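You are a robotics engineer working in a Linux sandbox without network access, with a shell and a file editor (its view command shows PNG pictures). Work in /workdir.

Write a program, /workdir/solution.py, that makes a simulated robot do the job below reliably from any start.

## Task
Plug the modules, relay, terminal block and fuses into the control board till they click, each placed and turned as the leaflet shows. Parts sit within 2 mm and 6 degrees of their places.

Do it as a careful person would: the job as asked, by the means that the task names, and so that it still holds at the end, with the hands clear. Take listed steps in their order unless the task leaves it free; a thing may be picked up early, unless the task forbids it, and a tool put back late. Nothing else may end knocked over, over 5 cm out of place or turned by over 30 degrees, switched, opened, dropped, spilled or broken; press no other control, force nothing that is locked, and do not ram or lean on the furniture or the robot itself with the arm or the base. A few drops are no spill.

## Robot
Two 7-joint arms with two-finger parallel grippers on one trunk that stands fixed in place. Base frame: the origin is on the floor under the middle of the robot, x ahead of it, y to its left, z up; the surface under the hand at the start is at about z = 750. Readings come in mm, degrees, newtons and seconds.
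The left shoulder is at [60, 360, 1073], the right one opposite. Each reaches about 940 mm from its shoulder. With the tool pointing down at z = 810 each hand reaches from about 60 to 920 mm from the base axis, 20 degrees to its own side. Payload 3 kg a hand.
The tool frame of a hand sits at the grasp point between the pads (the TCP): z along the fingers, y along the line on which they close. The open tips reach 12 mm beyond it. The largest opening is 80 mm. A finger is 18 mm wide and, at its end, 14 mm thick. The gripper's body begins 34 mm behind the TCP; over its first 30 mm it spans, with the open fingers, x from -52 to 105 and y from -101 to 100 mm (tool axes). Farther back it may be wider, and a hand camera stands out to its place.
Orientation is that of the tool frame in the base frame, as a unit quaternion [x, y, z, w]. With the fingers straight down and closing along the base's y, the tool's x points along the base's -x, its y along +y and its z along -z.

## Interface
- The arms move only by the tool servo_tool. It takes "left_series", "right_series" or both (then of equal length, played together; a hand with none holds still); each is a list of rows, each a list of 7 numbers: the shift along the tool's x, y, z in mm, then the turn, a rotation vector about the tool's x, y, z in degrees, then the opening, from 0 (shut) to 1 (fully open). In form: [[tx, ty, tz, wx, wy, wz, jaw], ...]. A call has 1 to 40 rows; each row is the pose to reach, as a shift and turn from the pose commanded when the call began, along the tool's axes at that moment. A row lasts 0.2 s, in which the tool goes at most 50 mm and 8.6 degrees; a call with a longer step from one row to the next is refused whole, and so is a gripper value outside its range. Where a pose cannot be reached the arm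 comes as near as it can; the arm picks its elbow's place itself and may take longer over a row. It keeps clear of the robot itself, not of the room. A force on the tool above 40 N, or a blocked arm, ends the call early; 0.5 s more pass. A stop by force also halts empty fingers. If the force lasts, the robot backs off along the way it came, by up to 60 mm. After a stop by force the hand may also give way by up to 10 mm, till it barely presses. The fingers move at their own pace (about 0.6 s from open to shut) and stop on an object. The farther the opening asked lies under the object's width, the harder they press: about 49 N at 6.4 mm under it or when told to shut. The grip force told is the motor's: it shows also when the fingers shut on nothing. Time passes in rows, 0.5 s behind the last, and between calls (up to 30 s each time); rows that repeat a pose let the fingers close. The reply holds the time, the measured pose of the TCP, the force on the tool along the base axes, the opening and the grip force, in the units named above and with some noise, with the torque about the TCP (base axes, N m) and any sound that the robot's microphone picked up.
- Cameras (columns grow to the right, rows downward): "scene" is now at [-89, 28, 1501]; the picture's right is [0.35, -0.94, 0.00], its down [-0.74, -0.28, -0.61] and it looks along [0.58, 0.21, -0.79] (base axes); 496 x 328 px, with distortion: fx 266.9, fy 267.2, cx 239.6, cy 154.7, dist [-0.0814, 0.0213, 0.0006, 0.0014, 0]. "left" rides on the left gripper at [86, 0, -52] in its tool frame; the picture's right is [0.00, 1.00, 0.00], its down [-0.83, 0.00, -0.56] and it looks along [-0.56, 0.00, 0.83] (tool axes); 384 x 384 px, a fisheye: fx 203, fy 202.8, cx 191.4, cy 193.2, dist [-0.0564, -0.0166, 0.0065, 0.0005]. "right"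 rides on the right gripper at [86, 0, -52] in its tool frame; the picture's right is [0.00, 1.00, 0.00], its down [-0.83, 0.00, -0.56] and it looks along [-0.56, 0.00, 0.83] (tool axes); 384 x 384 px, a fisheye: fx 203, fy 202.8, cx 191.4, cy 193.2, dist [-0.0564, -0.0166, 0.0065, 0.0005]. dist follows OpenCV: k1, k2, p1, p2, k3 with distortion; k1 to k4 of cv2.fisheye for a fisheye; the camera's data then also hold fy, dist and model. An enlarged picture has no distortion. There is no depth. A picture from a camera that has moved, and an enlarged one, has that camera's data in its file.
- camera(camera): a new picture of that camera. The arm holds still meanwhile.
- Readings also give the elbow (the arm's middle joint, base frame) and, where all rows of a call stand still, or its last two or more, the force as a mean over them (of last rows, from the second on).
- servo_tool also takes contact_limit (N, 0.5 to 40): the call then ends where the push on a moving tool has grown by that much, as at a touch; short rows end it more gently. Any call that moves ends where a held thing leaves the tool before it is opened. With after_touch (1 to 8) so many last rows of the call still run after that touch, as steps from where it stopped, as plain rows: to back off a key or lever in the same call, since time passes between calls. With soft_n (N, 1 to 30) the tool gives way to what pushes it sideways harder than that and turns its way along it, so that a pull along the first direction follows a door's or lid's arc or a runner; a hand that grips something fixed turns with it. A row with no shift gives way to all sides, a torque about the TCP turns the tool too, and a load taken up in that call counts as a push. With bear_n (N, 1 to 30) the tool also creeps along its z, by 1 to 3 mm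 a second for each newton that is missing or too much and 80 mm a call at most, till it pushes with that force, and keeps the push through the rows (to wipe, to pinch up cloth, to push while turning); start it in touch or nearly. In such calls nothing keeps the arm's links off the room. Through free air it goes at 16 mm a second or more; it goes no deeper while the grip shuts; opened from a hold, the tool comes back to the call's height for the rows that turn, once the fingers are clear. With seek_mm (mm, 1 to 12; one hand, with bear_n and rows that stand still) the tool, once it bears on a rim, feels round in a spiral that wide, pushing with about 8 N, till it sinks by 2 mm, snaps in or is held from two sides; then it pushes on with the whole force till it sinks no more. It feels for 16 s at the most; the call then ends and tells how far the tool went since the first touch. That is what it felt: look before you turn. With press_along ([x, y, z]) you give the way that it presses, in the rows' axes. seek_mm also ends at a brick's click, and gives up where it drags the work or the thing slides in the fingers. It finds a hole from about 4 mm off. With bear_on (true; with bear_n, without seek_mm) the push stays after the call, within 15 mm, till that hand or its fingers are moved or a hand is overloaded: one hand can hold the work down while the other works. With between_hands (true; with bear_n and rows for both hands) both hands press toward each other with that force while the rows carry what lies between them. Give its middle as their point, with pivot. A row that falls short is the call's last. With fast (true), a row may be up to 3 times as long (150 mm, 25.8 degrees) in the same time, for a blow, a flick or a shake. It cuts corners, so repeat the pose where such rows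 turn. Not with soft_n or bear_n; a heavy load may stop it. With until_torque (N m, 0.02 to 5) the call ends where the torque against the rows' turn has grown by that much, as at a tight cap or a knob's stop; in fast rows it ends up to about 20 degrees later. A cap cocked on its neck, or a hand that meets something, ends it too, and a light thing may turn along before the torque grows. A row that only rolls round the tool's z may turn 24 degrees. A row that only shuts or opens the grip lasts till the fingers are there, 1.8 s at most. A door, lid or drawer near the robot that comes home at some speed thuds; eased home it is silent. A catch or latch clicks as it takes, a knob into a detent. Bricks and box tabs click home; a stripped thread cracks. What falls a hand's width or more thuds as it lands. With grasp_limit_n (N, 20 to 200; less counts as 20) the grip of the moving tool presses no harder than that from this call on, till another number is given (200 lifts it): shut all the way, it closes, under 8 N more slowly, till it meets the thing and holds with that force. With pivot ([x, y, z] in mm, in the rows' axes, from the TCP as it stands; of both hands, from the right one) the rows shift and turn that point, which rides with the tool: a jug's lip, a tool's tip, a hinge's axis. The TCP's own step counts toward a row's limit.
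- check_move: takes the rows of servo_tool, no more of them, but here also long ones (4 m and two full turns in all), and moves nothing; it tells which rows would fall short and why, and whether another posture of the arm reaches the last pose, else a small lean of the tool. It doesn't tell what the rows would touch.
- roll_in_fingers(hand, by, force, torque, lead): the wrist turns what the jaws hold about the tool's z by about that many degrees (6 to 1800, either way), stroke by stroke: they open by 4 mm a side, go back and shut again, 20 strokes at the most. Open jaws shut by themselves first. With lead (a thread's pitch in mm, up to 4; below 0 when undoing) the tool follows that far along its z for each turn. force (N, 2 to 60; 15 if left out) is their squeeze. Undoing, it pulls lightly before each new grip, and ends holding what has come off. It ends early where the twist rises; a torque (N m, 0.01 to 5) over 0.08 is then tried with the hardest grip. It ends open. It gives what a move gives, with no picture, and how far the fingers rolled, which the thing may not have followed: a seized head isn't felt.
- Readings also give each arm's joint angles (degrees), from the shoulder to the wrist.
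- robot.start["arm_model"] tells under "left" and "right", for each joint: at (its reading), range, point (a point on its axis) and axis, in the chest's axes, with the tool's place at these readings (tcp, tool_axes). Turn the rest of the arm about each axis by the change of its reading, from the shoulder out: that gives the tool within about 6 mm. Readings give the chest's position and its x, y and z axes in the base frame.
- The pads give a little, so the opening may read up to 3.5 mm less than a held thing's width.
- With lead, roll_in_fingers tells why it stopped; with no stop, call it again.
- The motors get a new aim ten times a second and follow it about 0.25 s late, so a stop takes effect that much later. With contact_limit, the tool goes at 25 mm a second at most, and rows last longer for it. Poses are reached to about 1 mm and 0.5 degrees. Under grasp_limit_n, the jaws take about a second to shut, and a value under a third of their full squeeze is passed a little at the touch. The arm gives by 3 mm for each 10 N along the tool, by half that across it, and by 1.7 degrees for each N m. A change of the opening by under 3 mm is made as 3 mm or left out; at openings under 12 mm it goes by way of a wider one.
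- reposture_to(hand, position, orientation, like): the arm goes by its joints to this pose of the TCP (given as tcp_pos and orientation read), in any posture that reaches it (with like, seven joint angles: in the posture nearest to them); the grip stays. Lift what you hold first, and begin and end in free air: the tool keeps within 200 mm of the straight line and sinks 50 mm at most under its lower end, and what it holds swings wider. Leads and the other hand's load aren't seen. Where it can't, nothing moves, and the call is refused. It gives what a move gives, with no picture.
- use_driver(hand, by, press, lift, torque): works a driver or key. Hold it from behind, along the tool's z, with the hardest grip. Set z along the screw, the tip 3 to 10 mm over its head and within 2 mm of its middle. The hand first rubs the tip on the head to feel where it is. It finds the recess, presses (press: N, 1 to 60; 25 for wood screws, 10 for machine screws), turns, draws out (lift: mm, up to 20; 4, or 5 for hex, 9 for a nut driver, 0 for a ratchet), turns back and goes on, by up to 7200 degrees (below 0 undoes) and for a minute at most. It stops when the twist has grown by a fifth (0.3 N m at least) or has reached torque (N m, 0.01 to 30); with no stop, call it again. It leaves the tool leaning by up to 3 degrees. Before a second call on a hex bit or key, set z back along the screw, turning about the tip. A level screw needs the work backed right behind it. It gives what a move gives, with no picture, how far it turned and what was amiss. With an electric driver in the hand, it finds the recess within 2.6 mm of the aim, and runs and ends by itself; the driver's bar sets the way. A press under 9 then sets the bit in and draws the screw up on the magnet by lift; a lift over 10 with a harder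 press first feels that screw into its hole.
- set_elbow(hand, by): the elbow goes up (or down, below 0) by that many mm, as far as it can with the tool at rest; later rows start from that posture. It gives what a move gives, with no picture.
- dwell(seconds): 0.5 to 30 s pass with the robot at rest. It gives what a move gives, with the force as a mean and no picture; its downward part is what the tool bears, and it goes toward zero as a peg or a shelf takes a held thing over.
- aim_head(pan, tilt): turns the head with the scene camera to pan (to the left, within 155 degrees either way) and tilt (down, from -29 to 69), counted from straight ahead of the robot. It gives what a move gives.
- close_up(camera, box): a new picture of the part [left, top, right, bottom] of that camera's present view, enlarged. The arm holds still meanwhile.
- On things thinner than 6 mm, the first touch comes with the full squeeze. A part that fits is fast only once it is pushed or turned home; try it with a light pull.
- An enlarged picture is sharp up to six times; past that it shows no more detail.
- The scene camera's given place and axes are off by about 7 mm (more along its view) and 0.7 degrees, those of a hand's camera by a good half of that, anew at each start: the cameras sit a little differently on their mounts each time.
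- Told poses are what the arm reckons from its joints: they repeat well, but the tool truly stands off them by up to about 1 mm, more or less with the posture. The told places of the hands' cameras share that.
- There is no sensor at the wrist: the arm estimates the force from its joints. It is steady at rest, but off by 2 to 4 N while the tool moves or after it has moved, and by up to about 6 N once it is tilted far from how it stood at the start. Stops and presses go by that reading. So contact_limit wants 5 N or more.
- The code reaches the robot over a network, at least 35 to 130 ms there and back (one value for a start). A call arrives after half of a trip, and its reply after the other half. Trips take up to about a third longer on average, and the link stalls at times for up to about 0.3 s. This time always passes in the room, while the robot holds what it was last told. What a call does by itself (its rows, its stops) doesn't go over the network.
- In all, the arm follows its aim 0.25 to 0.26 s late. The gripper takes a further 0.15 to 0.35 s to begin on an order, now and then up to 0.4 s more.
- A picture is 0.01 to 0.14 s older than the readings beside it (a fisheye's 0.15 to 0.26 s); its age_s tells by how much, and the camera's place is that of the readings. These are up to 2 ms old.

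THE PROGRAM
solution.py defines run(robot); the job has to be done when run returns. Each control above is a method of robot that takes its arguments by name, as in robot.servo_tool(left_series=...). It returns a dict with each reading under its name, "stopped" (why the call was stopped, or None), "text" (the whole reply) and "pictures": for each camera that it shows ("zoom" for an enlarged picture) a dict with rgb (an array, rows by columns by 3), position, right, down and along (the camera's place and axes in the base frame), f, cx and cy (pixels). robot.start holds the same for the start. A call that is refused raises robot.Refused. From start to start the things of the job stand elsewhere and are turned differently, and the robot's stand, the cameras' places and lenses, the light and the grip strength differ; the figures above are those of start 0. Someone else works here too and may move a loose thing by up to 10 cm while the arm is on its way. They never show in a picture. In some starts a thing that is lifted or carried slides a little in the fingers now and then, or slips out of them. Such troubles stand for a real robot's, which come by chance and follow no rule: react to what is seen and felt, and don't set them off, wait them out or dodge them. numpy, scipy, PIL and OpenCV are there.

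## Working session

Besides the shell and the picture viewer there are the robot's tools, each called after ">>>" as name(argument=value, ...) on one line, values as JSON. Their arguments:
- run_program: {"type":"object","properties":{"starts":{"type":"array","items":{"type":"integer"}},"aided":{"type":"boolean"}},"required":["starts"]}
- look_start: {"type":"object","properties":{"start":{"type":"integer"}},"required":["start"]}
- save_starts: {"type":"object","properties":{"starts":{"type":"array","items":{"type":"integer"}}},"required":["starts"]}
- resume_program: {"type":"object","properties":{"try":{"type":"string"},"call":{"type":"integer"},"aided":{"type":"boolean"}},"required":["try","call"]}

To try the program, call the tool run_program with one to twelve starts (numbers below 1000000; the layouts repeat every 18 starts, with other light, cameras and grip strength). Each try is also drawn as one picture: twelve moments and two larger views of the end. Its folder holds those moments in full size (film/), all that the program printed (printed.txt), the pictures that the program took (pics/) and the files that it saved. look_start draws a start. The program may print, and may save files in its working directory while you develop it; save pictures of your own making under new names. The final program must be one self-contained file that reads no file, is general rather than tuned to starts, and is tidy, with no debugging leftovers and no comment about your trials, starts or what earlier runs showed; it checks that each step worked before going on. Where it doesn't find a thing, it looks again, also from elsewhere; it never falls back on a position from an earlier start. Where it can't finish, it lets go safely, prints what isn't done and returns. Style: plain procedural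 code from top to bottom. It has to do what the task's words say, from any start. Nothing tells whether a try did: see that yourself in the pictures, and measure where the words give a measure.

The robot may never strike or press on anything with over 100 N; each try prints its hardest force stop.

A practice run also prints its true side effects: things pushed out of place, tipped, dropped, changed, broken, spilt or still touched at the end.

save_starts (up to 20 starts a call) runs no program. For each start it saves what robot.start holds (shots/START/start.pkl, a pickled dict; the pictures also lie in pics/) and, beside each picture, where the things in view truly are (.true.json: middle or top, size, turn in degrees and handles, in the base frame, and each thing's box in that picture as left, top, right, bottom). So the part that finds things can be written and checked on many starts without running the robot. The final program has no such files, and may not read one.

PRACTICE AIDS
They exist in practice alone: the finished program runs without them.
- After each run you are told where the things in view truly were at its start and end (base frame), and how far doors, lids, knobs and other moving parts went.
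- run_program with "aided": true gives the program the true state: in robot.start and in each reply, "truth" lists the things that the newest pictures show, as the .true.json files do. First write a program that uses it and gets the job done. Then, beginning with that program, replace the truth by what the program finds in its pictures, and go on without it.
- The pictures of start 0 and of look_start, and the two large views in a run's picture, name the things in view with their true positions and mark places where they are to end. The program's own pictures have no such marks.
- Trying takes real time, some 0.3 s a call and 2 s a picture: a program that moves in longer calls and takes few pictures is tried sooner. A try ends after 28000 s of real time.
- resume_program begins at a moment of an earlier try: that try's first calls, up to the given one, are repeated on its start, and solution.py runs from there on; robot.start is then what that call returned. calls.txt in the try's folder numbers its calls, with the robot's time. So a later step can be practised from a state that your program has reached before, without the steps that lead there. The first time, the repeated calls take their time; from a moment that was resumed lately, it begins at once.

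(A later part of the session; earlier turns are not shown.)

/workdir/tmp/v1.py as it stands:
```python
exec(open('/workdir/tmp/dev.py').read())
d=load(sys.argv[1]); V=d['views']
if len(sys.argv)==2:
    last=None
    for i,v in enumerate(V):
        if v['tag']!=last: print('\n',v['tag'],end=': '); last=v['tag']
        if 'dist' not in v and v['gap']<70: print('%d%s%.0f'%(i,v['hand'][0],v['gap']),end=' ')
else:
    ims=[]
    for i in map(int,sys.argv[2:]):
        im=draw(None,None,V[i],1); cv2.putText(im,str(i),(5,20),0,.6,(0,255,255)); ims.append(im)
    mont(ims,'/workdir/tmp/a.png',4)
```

>>> run_program(starts=[12,11,1,7])

```text
start 12: the program crashed; ended at 1164 s after 586 calls; force stops 12, the hardest at 42 N; side effects: none; picture: runs/022_start12/film.png
truly, at the start (base frame, mm): purple driver module middle [487.0, 494.0, 759.0], turned 27.0 degrees; purple driver module middle [401.0, 87.0, 759.0], turned 121.0 degrees; purple driver module middle [432.0, 513.0, 759.0], turned 32.0 degrees; green driver module middle [337.0, 135.0, 759.0], turned -56.0 degrees; processor module middle [386.0, 214.0, 760.0], turned 38.0 degrees; red blade fuse middle [452.0, 67.0, 754.0], turned -148.0 degrees; blue blade fuse middle [406.0, 371.0, 754.0], turned 84.0 degrees; orange relay middle [569.0, 165.0, 760.0], turned -175.0 degrees; terminal block middle [404.0, 266.0, 758.0], turned -138.0 degrees; glue bottle cap middle [470.0, -120.0, 901.0], turned -90.0 degrees; parts holder middle [487.0, 140.0, 759.0], turned -90.0 degrees; glue bottle middle [470.0, -120.0, 821.0], turned -90.0 degrees; control board leaflet middle [730.0, 328.0, 885.0], turned -79.0 degrees
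truly, at the end (base frame, mm): purple driver module middle [527.0, 311.0, 783.0], turned -89.0 degrees; purple driver module middle [528.0, 387.0, 784.0], turned -90.0 degrees; purple driver module middle [527.0, 349.0, 784.0], turned -89.0 degrees; green driver module middle [527.0, 273.0, 783.0], turned -89.0 degrees; processor module middle [475.0, 377.0, 780.0], turned -90.0 degrees; red blade fuse middle [382.0, 211.0, 754.0], turned -149.0 degrees; blue blade fuse middle [406.0, 371.0, 754.0], turned 84.0 degrees; orange relay middle [491.0, 272.0, 783.0], turned -89.0 degrees; terminal block middle [459.0, 272.0, 781.0], turned -90.0 degrees; parts holder middle [487.0, 140.0, 759.0], turned -90.0 degrees; control board leaflet middle [730.0, 328.0, 885.0], turned -79.0 degrees; glue bottle middle [470.0, -120.0, 821.0], turned -90.0 degrees; glue bottle cap middle [470.0, -120.0, 901.0], turned -90.0 degrees
Traceback (most recent call last):
  File "solution.py", line 1582, in run
    try: _run(robot)
         ~~~~^^^^^^^
  File "solution.py", line 1547, in run
    if not work_on(name):
           ~~~~~~~^^^^^^
  File "solution.py", line 1526, in work_on
    return advance(part, plan_pick)
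  File "solution.py", line 1486, in advance
    plan = approach(part, planner)
  File "solution.py", line 1341, in approach
    plan = planner(part, plan) or planner(part)
           ~~~~~~~^^^^^^^^^^^^
  File "solution.py", line 1171, in plan_pick
    return first_plan(part, itertools.chain(direct_ways(part, rooms), moving_ways(part)), rooms, like)
  File "solution.py", line 1160, in first_plan
    for hand, grip in ways:
                      ^^^^
  File "solution.py", line 1150, in direct_ways
    yield from (('right', grip) for grip in side_grips(rested(part)))
  File "solution.py", line 1150, in <genexpr>
    yield from (('right', grip) for grip in side_grips(rested(part)))
                                            ~~~~~~~~~~^^^^^^^^^^^^^^
  File "solution.py", line 1094, in side_grips
    yield grip_at(part, off_the_floor(part, part['pose'] @ grip['at'], grip['opening']), 'give', spare)
          ~~~~~~~^^^^^^^^^^^^^^^^^^^^^^^^^^^^^^^^^^^^^^^^^^^^^^^^^^^^^^^^^^^^^^^^^^^^^^^^^^^^^^^^^^^^^^
  File "solution.py", line 1069, in grip_at
    return dict(at=inverse(part['pose']) @ pose @ frame(shift=(0, (ys.max() + ys.min()) / 2, 0)), use=use,
                                                                   ~~~~~~^^
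ValueError: zero-size array to reduction operation maximum which has no identity

start 11: the program ran to its end; ended at 1424 s after 690 calls; force stops 5, the hardest at 40 N; side effects: none; picture: runs/022_start11/film.png
truly, at the start (base frame, mm): purple driver module middle [604.0, 498.0, 759.0], turned 137.0 degrees; purple driver module middle [433.0, 339.0, 759.0], turned 171.0 degrees; purple driver module middle [522.0, 371.0, 759.0], turned -117.0 degrees; green driver module middle [433.0, 96.0, 759.0], turned -133.0 degrees; processor module middle [480.0, 301.0, 760.0], turned 80.0 degrees; red blade fuse middle [475.0, 34.0, 754.0], turned -166.0 degrees; blue blade fuse middle [642.0, 182.0, 763.0], turned 74.0 degrees; orange relay middle [463.0, 164.0, 760.0], turned 17.0 degrees; terminal block middle [454.0, 242.0, 758.0], turned -115.0 degrees; glue bottle cap middle [570.0, -170.0, 901.0], turned -90.0 degrees; glue bottle middle [570.0, -170.0, 821.0], turned -90.0 degrees; parts holder middle [587.0, 90.0, 759.0], turned -90.0 degrees; control board leaflet middle [807.0, 264.0, 885.0], turned -97.0 degrees
truly, at the end (base frame, mm): purple driver module middle [627.0, 261.0, 783.0], turned -89.0 degrees; purple driver module middle [628.0, 337.0, 784.0], turned -90.0 degrees; purple driver module middle [627.0, 299.0, 783.0], turned -90.0 degrees; green driver module middle [627.0, 223.0, 783.0], turned -89.0 degrees; processor module middle [575.0, 327.0, 780.0], turned -91.0 degrees; red blade fuse middle [475.0, 34.0, 754.0], turned -166.0 degrees; blue blade fuse middle [642.0, 182.0, 763.0], turned 74.0 degrees; orange relay middle [591.0, 222.0, 783.0], turned -90.0 degrees; terminal block middle [487.0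, 159.0, 758.0], turned -137.0 degrees; glue bottle cap middle [570.0, -170.0, 901.0], turned -90.0 degrees; glue bottle middle [570.0, -170.0, 821.0], turned -90.0 degrees
Not plugged in: terminal block, red fuse, blue fuse
plugged 6 cpu 153

start 1: the program crashed; ended at 1417 s after 591 calls; force stops 3, the hardest at 40 N; side effects: none; picture: runs/022_start1/film.png
truly, at the start (base frame, mm): purple driver module middle [601.0, 395.0, 759.0], turned -22.0 degrees; purple driver module middle [519.0, 494.0, 759.0], turned 93.0 degrees; purple driver module middle [527.0, 37.0, 759.0], turned -86.0 degrees; green driver module middle [776.0, 72.0, 759.0], turned -172.0 degrees; processor module middle [535.0, 160.0, 760.0], turned 92.0 degrees; red blade fuse middle [547.0, 395.0, 754.0], turned 175.0 degrees; blue blade fuse middle [711.0, 176.0, 760.0], turned -154.0 degrees; orange relay middle [578.0, 79.0, 760.0], turned 167.0 degrees; terminal block middle [588.0, 271.0, 758.0], turned -119.0 degrees; glue bottle cap middle [670.0, -170.0, 901.0], turned -90.0 degrees; glue bottle middle [670.0, -170.0, 821.0], turned -90.0 degrees; parts holder middle [687.0, 90.0, 759.0], turned -90.0 degrees
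truly, at the end (base frame, mm): purple driver module middle [727.0, 299.0, 783.0], turned -89.0 degrees; purple driver module middle [727.0, 261.0, 783.0], turned -89.0 degrees; purple driver module middle [727.0, 337.0, 783.0], turned -90.0 degrees; green driver module middle [727.0, 223.0, 783.0], turned -90.0 degrees; processor module middle [675.0, 327.0, 781.0], turned -90.0 degrees; red blade fuse middle [691.0, 261.0, 781.0], turned -89.0 degrees; blue blade fuse middle [711.0, 176.0, 760.0], turned -154.0 degrees; orange relay middle [691.0, 222.0, 783.0], turned -90.0 degrees; terminal block middle [659.0, 222.0, 781.0], turned -90.0 degrees; parts holder middle [687.0, 90.0, 759.0], turned -90.0 degrees; control board leaflet middle [946.0, 251.0, 885.0], turned -100.0 degrees; glue bottle cap middle [670.0, -170.0, 901.0], turned -90.0 degrees; glue bottle middle [670.0, -170.0, 821.0], turned -90.0 degrees
Traceback (most recent call last):
  File "solution.py", line 1582, in run
    try: _run(robot)
         ~~~~^^^^^^^
  File "solution.py", line 1547, in run
    if not work_on(name):
           ~~~~~~~^^^^^^
  File "solution.py", line 1525, in work_on
    if plan_pick(part):
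       ~~~~~~~~~^^^^^^
  File "solution.py", line 1171, in plan_pick
    return first_plan(part, itertools.chain(direct_ways(part, rooms), moving_ways(part)), rooms, like)
  File "solution.py", line 1160, in first_plan
    for hand, grip in ways:
                      ^^^^
  File "solution.py", line 1150, in direct_ways
    yield from (('right', grip) for grip in side_grips(rested(part)))
  File "solution.py", line 1150, in <genexpr>
    yield from (('right', grip) for grip in side_grips(rested(part)))
                                            ~~~~~~~~~~^^^^^^^^^^^^^^
  File "solution.py", line 1094, in side_grips
    yield grip_at(part, off_the_floor(part, part['pose'] @ grip['at'], grip['opening']), 'give', spare)
          ~~~~~~~^^^^^^^^^^^^^^^^^^^^^^^^^^^^^^^^^^^^^^^^^^^^^^^^^^^^^^^^^^^^^^^^^^^^^^^^^^^^^^^^^^^^^^
  File "solution.py", line 1069, in grip_at
    return dict(at=inverse(part['pose']) @ pose @ frame(shift=(0, (ys.max() + ys.min()) / 2, 0)), use=use,
                                                                   ~~~~~~^^
ValueError: zero-size array to reduction operation maximum which has no identity

start 7: the program ran to its end; ended at 1108 s after 597 calls; force stops 2, the hardest at 40 N; side effects: none; picture: runs/022_start7/film.png
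truly, at the start (base frame, mm): purple driver module middle [461.0, 420.0, 759.0], turned 6.0 degrees; purple driver module middle [657.0, 451.0, 759.0], turned -85.0 degrees; purple driver module middle [620.0, 395.0, 759.0], turned 92.0 degrees; green driver module middle [495.0, 173.0, 759.0], turned -111.0 degrees; processor module middle [505.0, 237.0, 760.0], turned -106.0 degrees; red blade fuse middle [688.0, 229.0, 754.0], turned -65.0 degrees; blue blade fuse middle [515.0, 111.0, 754.0], turned -77.0 degrees; orange relay middle [420.0, 308.0, 760.0], turned -161.0 degrees; terminal block middle [682.0, 77.0, 758.0], turned -42.0 degrees; glue bottle cap middle [570.0, -170.0, 901.0], turned -90.0 degrees; glue bottle middle [570.0, -170.0, 821.0], turned -90.0 degrees; parts holder middle [587.0, 90.0, 759.0], turned -90.0 degrees; desk lamp middle [951.0, -200.0, 978.0], turned -60.0 degrees
truly, at the end (base frame, mm): purple driver module middle [627.0, 337.0, 784.0], turned -89.0 degrees; purple driver module middle [628.0, 261.0, 784.0], turned -90.0 degrees; purple driver module middle [627.0, 299.0, 783.0], turned -89.0 degrees; green driver module middle [627.0, 223.0, 784.0], turned -91.0 degrees; processor module middle [575.0, 327.0, 780.0], turned -90.0 degrees; red blade fuse middle [452.0, 140.0, 754.0], turned -76.0 degrees; blue blade fuse middle [515.0, 111.0, 754.0], turned -77.0 degrees; orange relay middle [591.0, 222.0, 783.0], turned -91.0 degrees; terminal block middle [503.0, 263.0, 758.0], turned -90.0 degrees; glue bottle cap middle [570.0, -170.0, 901.0], turned -90.0 degrees; glue bottle middle [570.0, -170.0, 821.0], turned -90.0 degrees
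Not plugged in: terminal block, red fuse, blue fuse
plugged 6 cpu 139
```

```bash
cd /workdir && for s in 12 11 1 7; do echo "#### $s"; grep -h '^=====\|^touch\|^seek\|^harder\|^held\|LOST\|^no \|^not \|badly\|in the way\|neighbour' runs/022_start$s/said.txt | awk '/^=====/{if($0!~last"")printf "\n%s %s: ",$2,$3; else printf " | "; next} /^seek/{printf "S%s%s ",$2,($3=="True"?"*":""); next} /^touch/{printf "T%s ",$2; next} /^held/{next} {printf "%s ",$0}' | sed -E 's/\[([^],]*,[^],]*,[^],]*),[^]]*\]/[\1]/g' | cut -c1-420; done | head -90
```

```text
#### 12
 | no plan  |  | T[-1.2,-0.3,6.5] S[-1.5,0.9,-0.1]*  | T[0.4,0.5,6.3] S[0.8,0.4,1.8]*  |  | T[0.4,0.6,5.] S[1.1,0.5,-0.3]*  |  | T[-0.2,0.3,5.4] S[0.,-0.2,4.5] S[-0.6,0.,3.3] harder [1.2,0.3,2.3] False [0.4, 0.4, 2.6] stopped in row 13 (left hand): the force on the tool passed its limit at 41 N (the readings are from after the stop); the commanded pose is now the measured one T[0.2,0.2,3.2] S[0.9,0.3,2.5] S[0.5,0.4,2
#### 11
 | T[-0.7,-0.3,6.4] S[-0.7,-0.1,4.6] T[-0.2,-0.5,7.] S[-0.3,-0.7,4.8] T[-0.3,1.4,7.4] S[-0.4,-0.4,0.9]*  |  | T[0.7,0.1,9.4] S[0.6,-0.3,8.8] T[0.7,0.1,8.8] S[0.6,-0.1,8.3] T[0.,0.1,8.9] S[1.1,0.1,4.1]*  |  | T[0.1,-0.4,5.8] S[0.8,-0.4,4.5] S[0.7,-0.3,3.7] harder [1.8,-0.3,2.7] False [-4.4, 2.2, 30.8] None T[0.5,0.3,3.4] S[0.1,-0.3,3.6] S[-0.4,-0.4,3.6] harder [-0.2,-0.4,3.5] False [-8.0, 5.4, 35.2] None T[-1.6,-0.1,3
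#### 1
 | T[-0.9,0.5,6.8] S[-0.7,0.6,6.1] T[0.7,-0.4,6.9] S[-0.8,1.1,2.] S[-0.8,0.9,2.] harder [-0.8,0.9,2.] False [-8.4, 3.3, 34.0] None T[0.3,1.6,7.] S[-0.9,0.6,2.] S[-1.,0.5,2.] harder [-0.9,0.4,2.1] False [-13.0, 1.0, 27.4] None T[-0.4,-2.1,5.4] S[-0.7,-2.5,3.2] T[0.9,0.3,6.5] S[3.4,-0.2,0.5] T[-1.3,-0.8,4.] S[-1.2,-0.8,3.6] S[-1.1,-1.5,3.4] harder [-1.3,-1.,2.8] False [-12.4, -0.6, 32.2] None  | T[-0.7,-0.2,5.8] S[-0.8
#### 7
 | in the way red fuse  | T[-0.2,0.1,8.6] S[-1.3,0.2,0.2]*  |  | T[1.2,0.,6.2] S[0.2,0.2,5.7] T[0.6,0.,6.9] S[0.8,0.1,5.8] T[-0.6,0.,6.2] S[-0.1,0.1,5.3] T[1.2,0.2,6.6] S[0.6,0.5,3.7] S[0.5,0.5,3.5] harder [0.4,0.3,1.] True [-7.4, -1.2, 31.3] None  |  | T[0.5,0.1,5.1] S[-0.2,-0.2,-0.2]*  |  | T[1.,0.,6.6] S[1.,-0.3,1.2]*  | T[0.1,0.5,7.3] S[0.3,0.2,2.8]*  | no plan no plan  | T[0.4,-1.3,6.9] S[-0.1,-0.8,1.9]*  |  | n
```

```bash
cd /workdir && cat > tmp/s.py <<'E'
import sys,re
# s.py RUN [pattern] [from step] [to step]
pat=re.compile(sys.argv[2] if len(sys.argv)>2 else '.')
step=None;out=[]
for l in open('/workdir/runs/%s/said.txt'%sys.argv[1]):
    l=l.rstrip()
    if l.startswith('====='): step=l; 
    if len(sys.argv)>3 and not re.search(sys.argv[3],step or ''): continue
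    if l.startswith('=====') or pat.search(l):
        l=re.sub(r'stopped in row \d+ \(\w+ hand\): ','',l); l=l.replace('it sank and bears again, or is','sank').replace('the force on the tool passed it','FORCE').replace(' False','').replace(' None','').replace('.,',',').replace('.]',']').replace('-0,','0,')
        print(l[:125])
E
python3 tmp/s.py 022_start12 '^held|^touch|^seek|^harder|^end|^no|LOST|badly' | head -75
```

```text
===== processor 24
no plan
===== processor 73
===== processor 128
held [0,-0.1,0,0,0,-0] 0.76
touch [-1.2,-0.3,6.5,0.3,0.2,-0.3]
seek [-1.5,0.9,-0.1,-0.2,-0.4,0.2] True  sank [-0.3, 1.3, -5.6]
end [-1,1,1.3,0.4,0.1,0.3]
===== purple driver 173
held [0.2,0,0.2,0,-0.4,0] 0.6
touch [0.4,0.5,6.3,-0.3,0.2,0.2]
seek [0.8,0.4,1.8,-0.3,0,0.2] True  sank [0.4, -0.2, -4.2]
end [-0.2,0.1,2.1,0.3,2.7,0.3]
===== purple driver 243
===== purple driver 273
held [-0.1,0,-0.2,0.1,0.3,0] 0.61
touch [0.4,0.6,5,-0.1,0.1,-0]
seek [1.1,0.5,-0.3,0.6,-0.2,1.1] True  sank [0.4, -0.4, -4.6]
end [0.4,-0.2,1.7,0.1,0.4,0.8]
===== purple driver 347
===== purple driver 377
held [0.1,0,0.1,0,-0.2,0.1] 0.69
touch [-0.2,0.3,5.4,0.3,-0.3,-0.1]
seek [0,-0.2,4.5,0.4,-0.4,0.9]  [0.1, -0.2, -1.1]
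seek [-0.6,0,3.3,0.7,-0.4,0.9]  [-0.5, -0.2, -0.8]
harder [1.2,0.3,2.3,0.4,-0.1,0.7] [0.4, 0.4, 2.6] FORCEs limit at 41 N (the readings are from after the stop); the commanded 
held [0,0,0,0,0,-0] 0.51
touch [0.2,0.2,3.2,0.1,-0.1,-0]
seek [0.9,0.3,2.5,0.1,-0.1,0.5]  [0.3, 0.0, -0.1]
seek [0.5,0.4,2.7,0,-0.1,-1.1]  [-0.3, 0.1, 0.1]
harder [1.7,0.8,2,0,0.5,-0.3] [1.5, 0.3, 0.8] FORCEs limit at 41 N (the readings are from after the stop); the commanded pose
held [0,0,-0.1,0,0.1,0] 0.44
touch [-1.5,0.1,3,0.2,0.2,0.1]
seek [-0.4,0.3,2.3,-0.3,3.1,-1.3]  [1.8, 0.4, -0.7]
seek [-0.4,0.4,2.4,0,3.6,0.4]  [0.1, 0.0, 0.0]
harder [0.6,0.3,2,-0.1,3.8,-0.6] [3.3, 0.9, 2.8] FORCEs limit at 41 N (the readings are from after the stop); the commanded p
held [0,0,0,0,-0.1,0] 0.45
touch [1.7,0.1,2.6,0.2,0.1,0.3]
seek [1.8,-0.1,2.3,0.2,-0.1,-0.3]  [-0.2, -0.3, 0.1]
seek [1.7,-0.2,2.4,0.2,-0.4,-1.1]  [-0.3, 0.0, 0.1]
harder [2.8,-0.1,1.9,-0.1,0.3,-0.1] [1.0, 1.2, 0.8] FORCEs limit at 42 N (the readings are from after the stop); the commande
held [0,0,0,0,0,0] 0.42
touch [-0.3,0.4,3.3,-0.1,0.3,0.2]
seek [1.2,0.2,2.4,-0.3,0.3,-1.3]  [1.4, -0.2, -0.5]
seek [1.1,0.1,2.4,-0.2,0.2,-0.5]  [-0.2, -0.1, 0.0]
harder [2.6,0.3,1.6,-0.2,0.5,-0.5] [1.6, 0.6, 1.5] FORCEs limit at 41 N (the readings are from after the stop); the commanded
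held [0,0,0,0,0,0] 0.4
touch [0.1,-1.7,6.7,-0.1,-0.3,-0.1]
seek [-2.5,-4.5,1.3,-0.3,-0.9,1.2]  sank [-3.0, -2.5, -5.4]
===== purple driver 663
===== purple driver 697
held [-0.2,0,-0.3,0,0.4,0] 0.87
touch [0.2,0.5,7.3,0.3,-0.2,0.3]
seek [0.8,0.5,3.8,0.3,0.1,0.3]  [0.1, 0.0, -1.5]
seek [0.8,0.5,-0.5,0.1,-2.8,1.7] True  sank [-0.9, 0.2, -4.3]
end [-0.6,0.4,0.9,0.1,-0.7,1.4]
===== green driver 762
held [0.1,0,0.1,0,-0.2,0] 0.48
touch [0.1,0.3,8,0.2,0.4,-0.1]
seek [-0.3,0.4,2.8,-0.4,-0.8,1.1] True  sank [-0.9, 0.1, -5.3]
end [-0.4,0.3,1.6,-0.2,0.3,1]
===== relay 831
held [-0.1,0,-0.2,0,-0.3,0] 0.99
touch [-0.1,0.6,7.5,0.2,-0.3,-0.2]
seek [0.4,0.6,3.6,0.4,0.1,0.6]  [0.0, -0.1, -2.3]
seek [0.1,0.5,2.3,-0.7,-2.1,1.7]  [-0.9, 0.3, -1.2]
harder [0.6,0.4,0.5,-0.5,-1.9,0.9] True [-5.9, -0.3, 36.2]
end [0.2,-0.3,0.3,-3.4,-0.1,0.8]
===== terminal block 933
===== terminal block 961
===== terminal block 992
no plan
no plan
===== terminal block 1040
held [0.1,0,0,0,0.9,-0] 0.41
```

```bash
cd /workdir && python3 tmp/s.py 022_start12 '.' 'terminal|fuse' | tail -62 | cut -c1-110; echo; python3 tmp/s.py 022_start1 '^held|^touch|^seek|^harder|^end|^no|LOST|badly|offered' 'relay|termin|fuse'
```

```text
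===== terminal block 933
plan right give [10.3,8.1,0,132.4] 21.0 aside -40 [63.2,-93.8,6]
locate 1 [0.5,-0.9,-0.2,-4,-2.6,-0.1] 2.06 low -1.3 tilt 92
locate 2 [0.4,-0.4,0.9,-0.2,-0.1,0.2] 1.93 low -0.4 tilt 92
down [1.3,-0.5,9.6,0.1,-0.2,-0.3] low stop
===== terminal block 961
plan right give [9.7,8,0,132.3] 21.0 aside -40 [63.3,-93.8,5.7]
locate 1 [0.3,-0.8,0.1,-3.4,-2.2,0.1] 2.18 low -1.2 tilt 91
locate 2 [0.3,-0.2,0.5,-0.1,-0.4,-0] 1.97 low -0.8 tilt 92
down [1.5,-0.8,10.1,-0.2,0,-0.1] low stop
===== terminal block 992
plan right give [7.2,6.7,0,131.5] 21.0 aside -40 [63.4,-93.4,5.7]
locate 1 [0.1,-0.7,-0.1,-0.8,-1.2,0.8] 2.37 low -1.3 tilt 92
locate 2 [0.3,-0.3,0.8,-0.2,0.2,0.2] 2.05 low -0.6 tilt 92
down [-0.3,0.3,1.1,0.1,0.1,-0.2] low stop
gap 20.0 21.0
plan left plug [-55.1,-0.1,0,-89.7] 21.0 aside -40 [89.2,-110,78.3]
locate 1 [-0.9,-3.6,1.9,-13.4,0.7,-2] 2.19 low 72.5 tilt 68
no plan
no plan
set down [124.7,-110,14.2] 20.0
===== terminal block 1040
plan right give [6.2,5.9,0,132.7] 21.0 aside -40 [119.1,-115.2,6.1]
locate 1 [-0.5,0.3,-0.5,-0.4,0,0.2] 2.24 low -1.3 tilt 92
locate 2 [0.5,-0.4,1,-0.1,-0.9,-0.3] 2.07 low -0.5 tilt 92
down [0.5,0.2,0.9,-0.2,-0.2,0.1] low
gap 20.0 21.0
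plan left plug [-55.3,0.1,0,-90] 21.0 aside -40 [88.8,-110.1,78.9]
locate 1 [-0.8,-2.8,0.2,-2.7,0.7,-1.4] 2.01 low 70.6 tilt 58
locate 2 [0.2,1.1,0.4,0.7,-0.6,1.2] 1.71 low 71.0 tilt 57
down [0,-0.6,0,0.1,-0.1,-0.4] 
gap 20.0 21.0
offered off [-0.6,-1.7,0.6,-2,0.1,-0.2]
held [0.1,0,0,0,0.9,-0] 0.41
board [-0.2,-1.4,-0.1,0.1,-0.2,0] 0.94
touch [0.3,0.7,5.7,0.2,0.2,0.3]
seek [0.5,0.4,0.9,0.2,0.1,0.8]  [0.1, 0.1, -0.3]
seek [0.1,0.5,-0.5,1,-1.7,-0.3] True  sank [-0.9, -0.4, -1.3]
end [0.5,0.3,-0.6,-0.1,-1.5,-0.1]
===== red fuse 1121
plan right give [-0.5,-0.9,0,122.5] 18.3 aside -40 [264.7,-44.2,0.4]
locate 1 [1.9,0.4,2.9,8.2,5.7,-0.4] 2.49 low 1.2 tilt 81
plan right move [0,0,0,-57.9] 19.1 aside -20 [264.3,-42.2,3.9]
locate 1 [-0.7,2.3,0.6,-4.8,-2.4,-0.1] 2.4 low 1.7 tilt 86
locate 2 [0.2,-0.3,-0.8,-0.5,-0.3,0] 2.4 low 0.9 tilt 87
down [0.2,0.2,-0.2,0.1,0.1,-0.2] low
gap 17.1 19.1
set down [121.2,-113.9,13] 17.1
===== red fuse 1158
plan right give [2.4,2,0,121.8] 18.3 aside -40 [119.8,-114.7,3.1]
locate 1 [-0.3,0.6,-3.1,18.9,16.2,0.3] 2.51 low -3.9 tilt 62

===== relay 752
offered off [-0.2,0.8,-0.2,1.1,0.1,1.5]
held [0.1,-0.1,0.1,0,0,-0.1] 0.88
touch [0.4,-0.1,6,0,0.1,0.5]
seek [0.6,-0.2,3.4,-0.3,0,0.5]  [0.0, 0.2, -2.1]
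seek [0.6,0,2,-0.5,-0.3,-0.2]  [-0.1, 0.1, -1.4]
harder [1,0,0.5,-0.4,-0.6,0.2] True [-9.7, -5.2, 29.5]
end [0.2,-0.6,0.5,-4.4,0,0.5]
===== terminal block 844
===== terminal block 871
offered off [-0.4,1.3,0.4,-0.2,0.4,0.9]
held [0,0,0,0,0.6,0] 0.61
touch [-0.2,-0.1,5,0.2,0,0.2]
seek [0.3,0,1.1,0.1,-0.1,-0.7]  [0.1, 0.0, -0.2]
seek [0.2,0,1.1,0,-0.3,-1.3]  [-0.1, 0.0, 0.0]
harder [0.4,0,-0.8,-0.2,-0.2,-0.3] True [-13.2, 1.5, 29.2]
end [0.5,0.1,-0.5,0.2,-3.8,-0]
===== red fuse 966
===== red fuse 994
offered off [1.2,2,-0.3,-0.7,-4.6,4.9]
held [0,0,0.1,0,-0.1,-0] 0.5
touch [0.1,-0.3,5.8,0,0.2,-0.2]
seek [0.4,-0.2,4.9,-0.1,-0.1,0.7]  [0.0, 0.1, -0.5]
seek [0.5,-0.1,4.4,-0.1,-0.4,0.6]  [0.0, 0.1, -0.5]
harder [1.4,0.1,3.8,-0.2,-0.5,-0.2] [-4.4, 4.1, 30.4]
held [0,0,0,0,0,-0] 0.13
touch [0.6,0.2,5.9,0,-0.1,0.4]
seek [0.7,0.3,3.1,-0.1,-0.4,0.4]  [0.0, 0.1, -1.0]
seek [0.5,0.5,2.4,0.1,-0.3,1.1]  [-0.1, 0.1, -0.7]
harder [1.4,1.1,-0.9,0,-0.4,0.5] [-6.3, 5.8, 25.4]
held [0,0,0,0,0.1,-0] 0.17
touch [0.5,-1.3,3.6,0.2,-0.1,-0.1]
seek [0.5,-1.5,3.1,-0.2,-0.5,-0.1]  [-0.2, 0.0, -0.6]
seek [0.6,-2.2,2.8,0.2,-0.6,-0.5]  [0.1, -0.6, -0.4]
held [0,0,0,0,0,-0] 0.23
touch [0.4,1,4.4,0,-0.2,-0.1]
seek [0.2,1.3,2.4,0.2,-0.5,0.8]  [0.0, 0.0, -1.2]
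seek [0.4,1.4,1.9,-0.1,-0.4,0.9]  [0.2, 0.1, -0.5]
harder [0.5,1.4,-0.3,0.3,-0.6,0.1] [-3.5, 3.7, 27.4]
held [0,0,0,0,0,0] 0.13
touch [-0.9,-0.1,3.6,0.1,0.2,0.3]
seek [0.5,1.2,2.6,-0.2,0,0.2]  [0.6, 1.4, -0.9]
seek [0.6,1.3,2.1,0.1,-0.3,0.9]  [0.0, 0.0, -0.5]
harder [1.7,1.9,0.8,-0.1,-0.3,-0.4] [-8.1, 3.1, 28.5]
held [0,0,0,0,0,-0] 0.43
touch [1.1,-0.1,4.6,0.1,0,-0.3]
seek [0.7,2.6,-0.8,-2.3,1,0.3]  [-0.3, 3.7, -5.2]
===== red fuse 1281
offered off [0,1.8,-0.9,-4.5,0.1,1.6]
held [0.1,0,0.1,0,0,-0] 0.29
touch [0.4,0.2,6.2,-0.2,0.1,0.1]
seek [0.6,0,5.1,-0.1,0,0.6]  [-0.1, 0.0, -0.5]
held [0.1,0,0.2,0,-0.4,0] 0.4
touch [0,-0.1,5.8,0,0,0]
seek [0.2,-0.1,5.4,0.1,-0.2,1.2]  [0.1, 0.0, -0.4]
held [0.1,0,0.1,0,0,0] 0.27
touch [0.6,1.5,6.3,0,0,-0.4]
seek [0.6,1.4,6.1,-0.2,-0.2,-0.4]  [-0.1, 0.0, -0.3]
held [0,0,0,0,-0.1,-0] 0.47
touch [0,-1.9,6.8,0.1,0.2,0.3]
seek [0.2,0,0.1,-0.1,0,0.1] True  sank [-0.6, 2.2, -6.5]
end [0.5,-5.4,-2.3,-5.2,0,0.8]
===== blue fuse 1417
```

```bash
cd /workdir && python3 tmp/s.py 022_start7 '.' 'terminal' | head -42 | cut -c1-110; echo;  python3 tmp/s.py 022_start11 '.' 'terminal' | head -24 | cut -c1-110; for s in 7 11; do python3 tmp/s.py 022_start$s '^touch|^seek|^harder' relay; done
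```

```text
===== terminal block 681
plan left move [13.6,-26.7,0,-152.9] 25.8 aside -40 [204.1,84.7,6.5]
locate 1 [1.3,1.1,-0.7,2.7,-2.1,1.2] 2.43 low -1.3 tilt 92
locate 2 [-0.1,0,0.6,0.7,0.2,-0] 2.27 low -0.9 tilt 92
down [0.5,0,1.2,0,0,0] low stop
gap 20.3 25.8
set down [124.1,-101,15.6] 20.3
===== terminal block 711
plan right give [-8.2,0.3,0,273.1] 21.0 aside -40 [119.8,-100,5.9]
locate 1 [1.4,-0.7,-1.4,-1.3,-3.5,-20.3] 2.45 low -2.7 tilt 91
plan right give [-9.5,0,0,252.5] 21.0 aside -40 [120.4,-99.5,4.5]
locate 1 [-0.1,0.2,-0.3,-5.7,4.1,-1.3] 2.46 low -2.3 tilt 84
locate 2 [0.3,1.4,2.5,8.1,-2.1,-0.3] 2.24 low -0.3 tilt 93
down [-0.1,-0.5,0.5,0.2,0,0.1] low
gap 19.9 21.0
plan left plug [-55,-0.1,0,-89.7] 21.0 aside -40 [89.2,-110.2,79.5]
locate 1 [0.9,-2.8,2.4,-14.2,0.3,-1] 2.04 low 74.3 tilt 69
no plan
no plan
set down [112.5,-97.3,13.8] 19.9
===== terminal block 760
plan right give [-7.3,2.5,0,251.6] 21.0 aside -40 [120.1,-99.8,6.8]
locate 1 [0,-1.5,-2.3,-7.3,2.4,-0.1] 2.41 low -2.0 tilt 85
locate 2 [0.4,0.8,1.7,7.4,-2.5,-0.1] 2.26 low -0.8 tilt 92
down [0.3,-0.3,0.9,0.4,-0.2,0.1] low
gap 19.9 21.0
plan left plug [-55,0.2,0,-90.2] 21.0 aside -40 [88.7,-109.8,79]
locate 1 [0.7,-0.7,-1.2,-12.2,1.4,-3.6] 2.18 low 69.9 tilt 67
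no plan
no plan
set down [111.8,-96.9,17.7] 19.9
===== terminal block 798
plan right give [-7.4,2.4,0,251.9] 21.0 aside -40 [119.8,-99.4,10.1]
locate 1 [0.2,0,-4.9,-0.7,0.4,-0.1] 2.41 low -1.6 tilt 91
locate 2 [0.5,1,1.8,1.2,-0.8,0.2] 2.15 low -0.0 tilt 93
down [0.9,-0.1,-0.1,0.1,0.2,-0.2] low
gap 19.9 21.0
plan left plug [-55.2,0.1,0,-90.2] 21.0 aside -40 [88.9,-110.2,79.9]
locate 1 [1.4,-1.4,1.2,-4.4,-0.5,1.1] 1.97 low 72.7 tilt 60
locate 2 [-0.3,-0.7,1.6,-9.8,0.3,-0.9] 1.53 low 75.1 tilt 69
no plan
no plan

===== terminal block 1045
plan right give [2.6,5.3,0,155.2] 21.0 aside -40 [38.1,-143.7,6.3]
locate 1 [-4.6,0.8,0,0.8,2.3,0.1] 2.32 low -0.5 tilt 92
locate 2 [0.5,-0.2,0.9,0,-0.3,0.1] 2.25 low 0.4 tilt 92
down [0.4,0.4,-0.3,-0.2,-0.3,0.2] low
gap 19.8 21.0
plan left plug [-54.9,-0.2,0,-89.9] 21.0 aside -40 [89.7,-110.2,79.5]
locate 1 [0.5,-1.2,0.8,-13.2,1.3,-1.8] 2.12 low 72.4 tilt 68
no plan
no plan
set down [123.3,-107.4,13.8] 19.8
===== terminal block 1086
plan right give [3.3,7.5,0,155.3] 21.0 aside -40 [119.8,-114.9,7.1]
locate 1 [-0.4,0.7,-0.5,0.4,0.1,-0.2] 2.4 low -0.2 tilt 92
locate 2 [0.3,-0.1,0.5,-0.2,-0.3,0] 2.19 low 0.2 tilt 92
down [0.2,-0.1,-0.2,-0.2,-0.3,0.1] low
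gap 19.8 21.0
plan left plug [-54.5,-0.2,0,-90] 21.0 aside -40 [88.7,-110.2,79.7]
locate 1 [0.7,-1.8,0.1,-12.8,1.4,-2.1] 2.1 low 71.8 tilt 67
no plan
no plan
set down [123.7,-107.6,14] 19.8
===== terminal block 1121
plan right give [3.5,7.3,0,155.1] 21.0 aside -40 [120.1,-115.3,7.4]
===== relay 573
===== relay 616
touch [0.4,-1.3,6.9,0,0,0.2]
seek [-0.1,-0.8,1.9,0.1,-0.7,-0.6] True  sank [-0.6, 0.1, -4.8]
===== relay 952
===== relay 980
touch [0,0,7.2,-0.3,0,-0.2]
seek [0.4,-1.2,1,-0.1,-0.2,-0.1] True  sank [-0.3, -0.9, -6.1]
```

```bash
cd /workdir && python3 tmp/v1.py runs/022_start7 | grep -a termin; python3 tmp/v1.py runs/022_start1 | grep -a 'termin\|fuse'; python3 tmp/v1.py runs/022_start12 | grep -a 'termin\|purple'
```

```text
 6 terminal block: 96l35 97l35 98r30 99r30 100r30 101l32 102r32 103r32 104l32 105r32 106r32 107l32 108l32 109r32 110r32 111l32 112l32 113r32 114r32 115l32 116r32 117r32 118l32 119r32 120r32 121l32 122l32 123r32 124r32 125l32 126l32 127r32 128r32 129l32 130l32 133l12 134l12 135l12 136l12 137l12 138l12 139l12 140l12 141l12 142l12 
 6 terminal block: 102l32 103l32 104r30 105r30 106l32 107l32 108l20 109l20 110l28 
 7 red fuse: 111l28 112l28 113r28 114r28 115l15 116l15 117l4 118l4 119l4 120l4 121l4 122l4 123l4 124l4 125l4 126l4 127l4 128l4 129l16 130r29 131r29 132l16 133l16 134l4 135l4 136l4 137l4 138l4 139l4 140l4 141l4 142l12 
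 1 purple driver: 81r30 82r30 83l21 84l21 85l21 86l21 87l10 88l10 89l18 
 2 purple driver: 90l34 91l34 92r32 93r32 94r32 95l21 96l21 97l10 98l10 99l18 
 3 purple driver: 100l32 101l29 102r32 103r32 104l21 105l21 106l10 107l10 108l10 109l10 110l10 111l10 112l10 113l10 114l10 115l10 116l10 117l10 118l22 119r26 120r26 121l22 122l22 123l10 124l10 125l18 
 6 terminal block: 142r26 143r26 146l23 147l23 148l23 149l23 150l23 151l23 152l23 153l23 154l23 155l23 156r26 157r26 160l23 161l23 162l23 163l23 164l23 165l23 166l23 167l23 168l23 169l23 170r26 171r26 172l32 173r32 174r32 175l32 176l32 177l20 178l20 179l28 
```

```bash
cd /workdir && wc -l src/*.py
```

```text
   54 src/10_head.py
  137 src/20_models.py
  163 src/30_vision.py
  109 src/35_search.py
  109 src/40_robot.py
   39 src/42_arm.py
  145 src/43_space.py
   47 src/45_calib.py
   77 src/50_room.py
  133 src/55_survey.py
  238 src/60_grips.py
  261 src/70_work.py
   22 src/90_run.py
 1534 total
```

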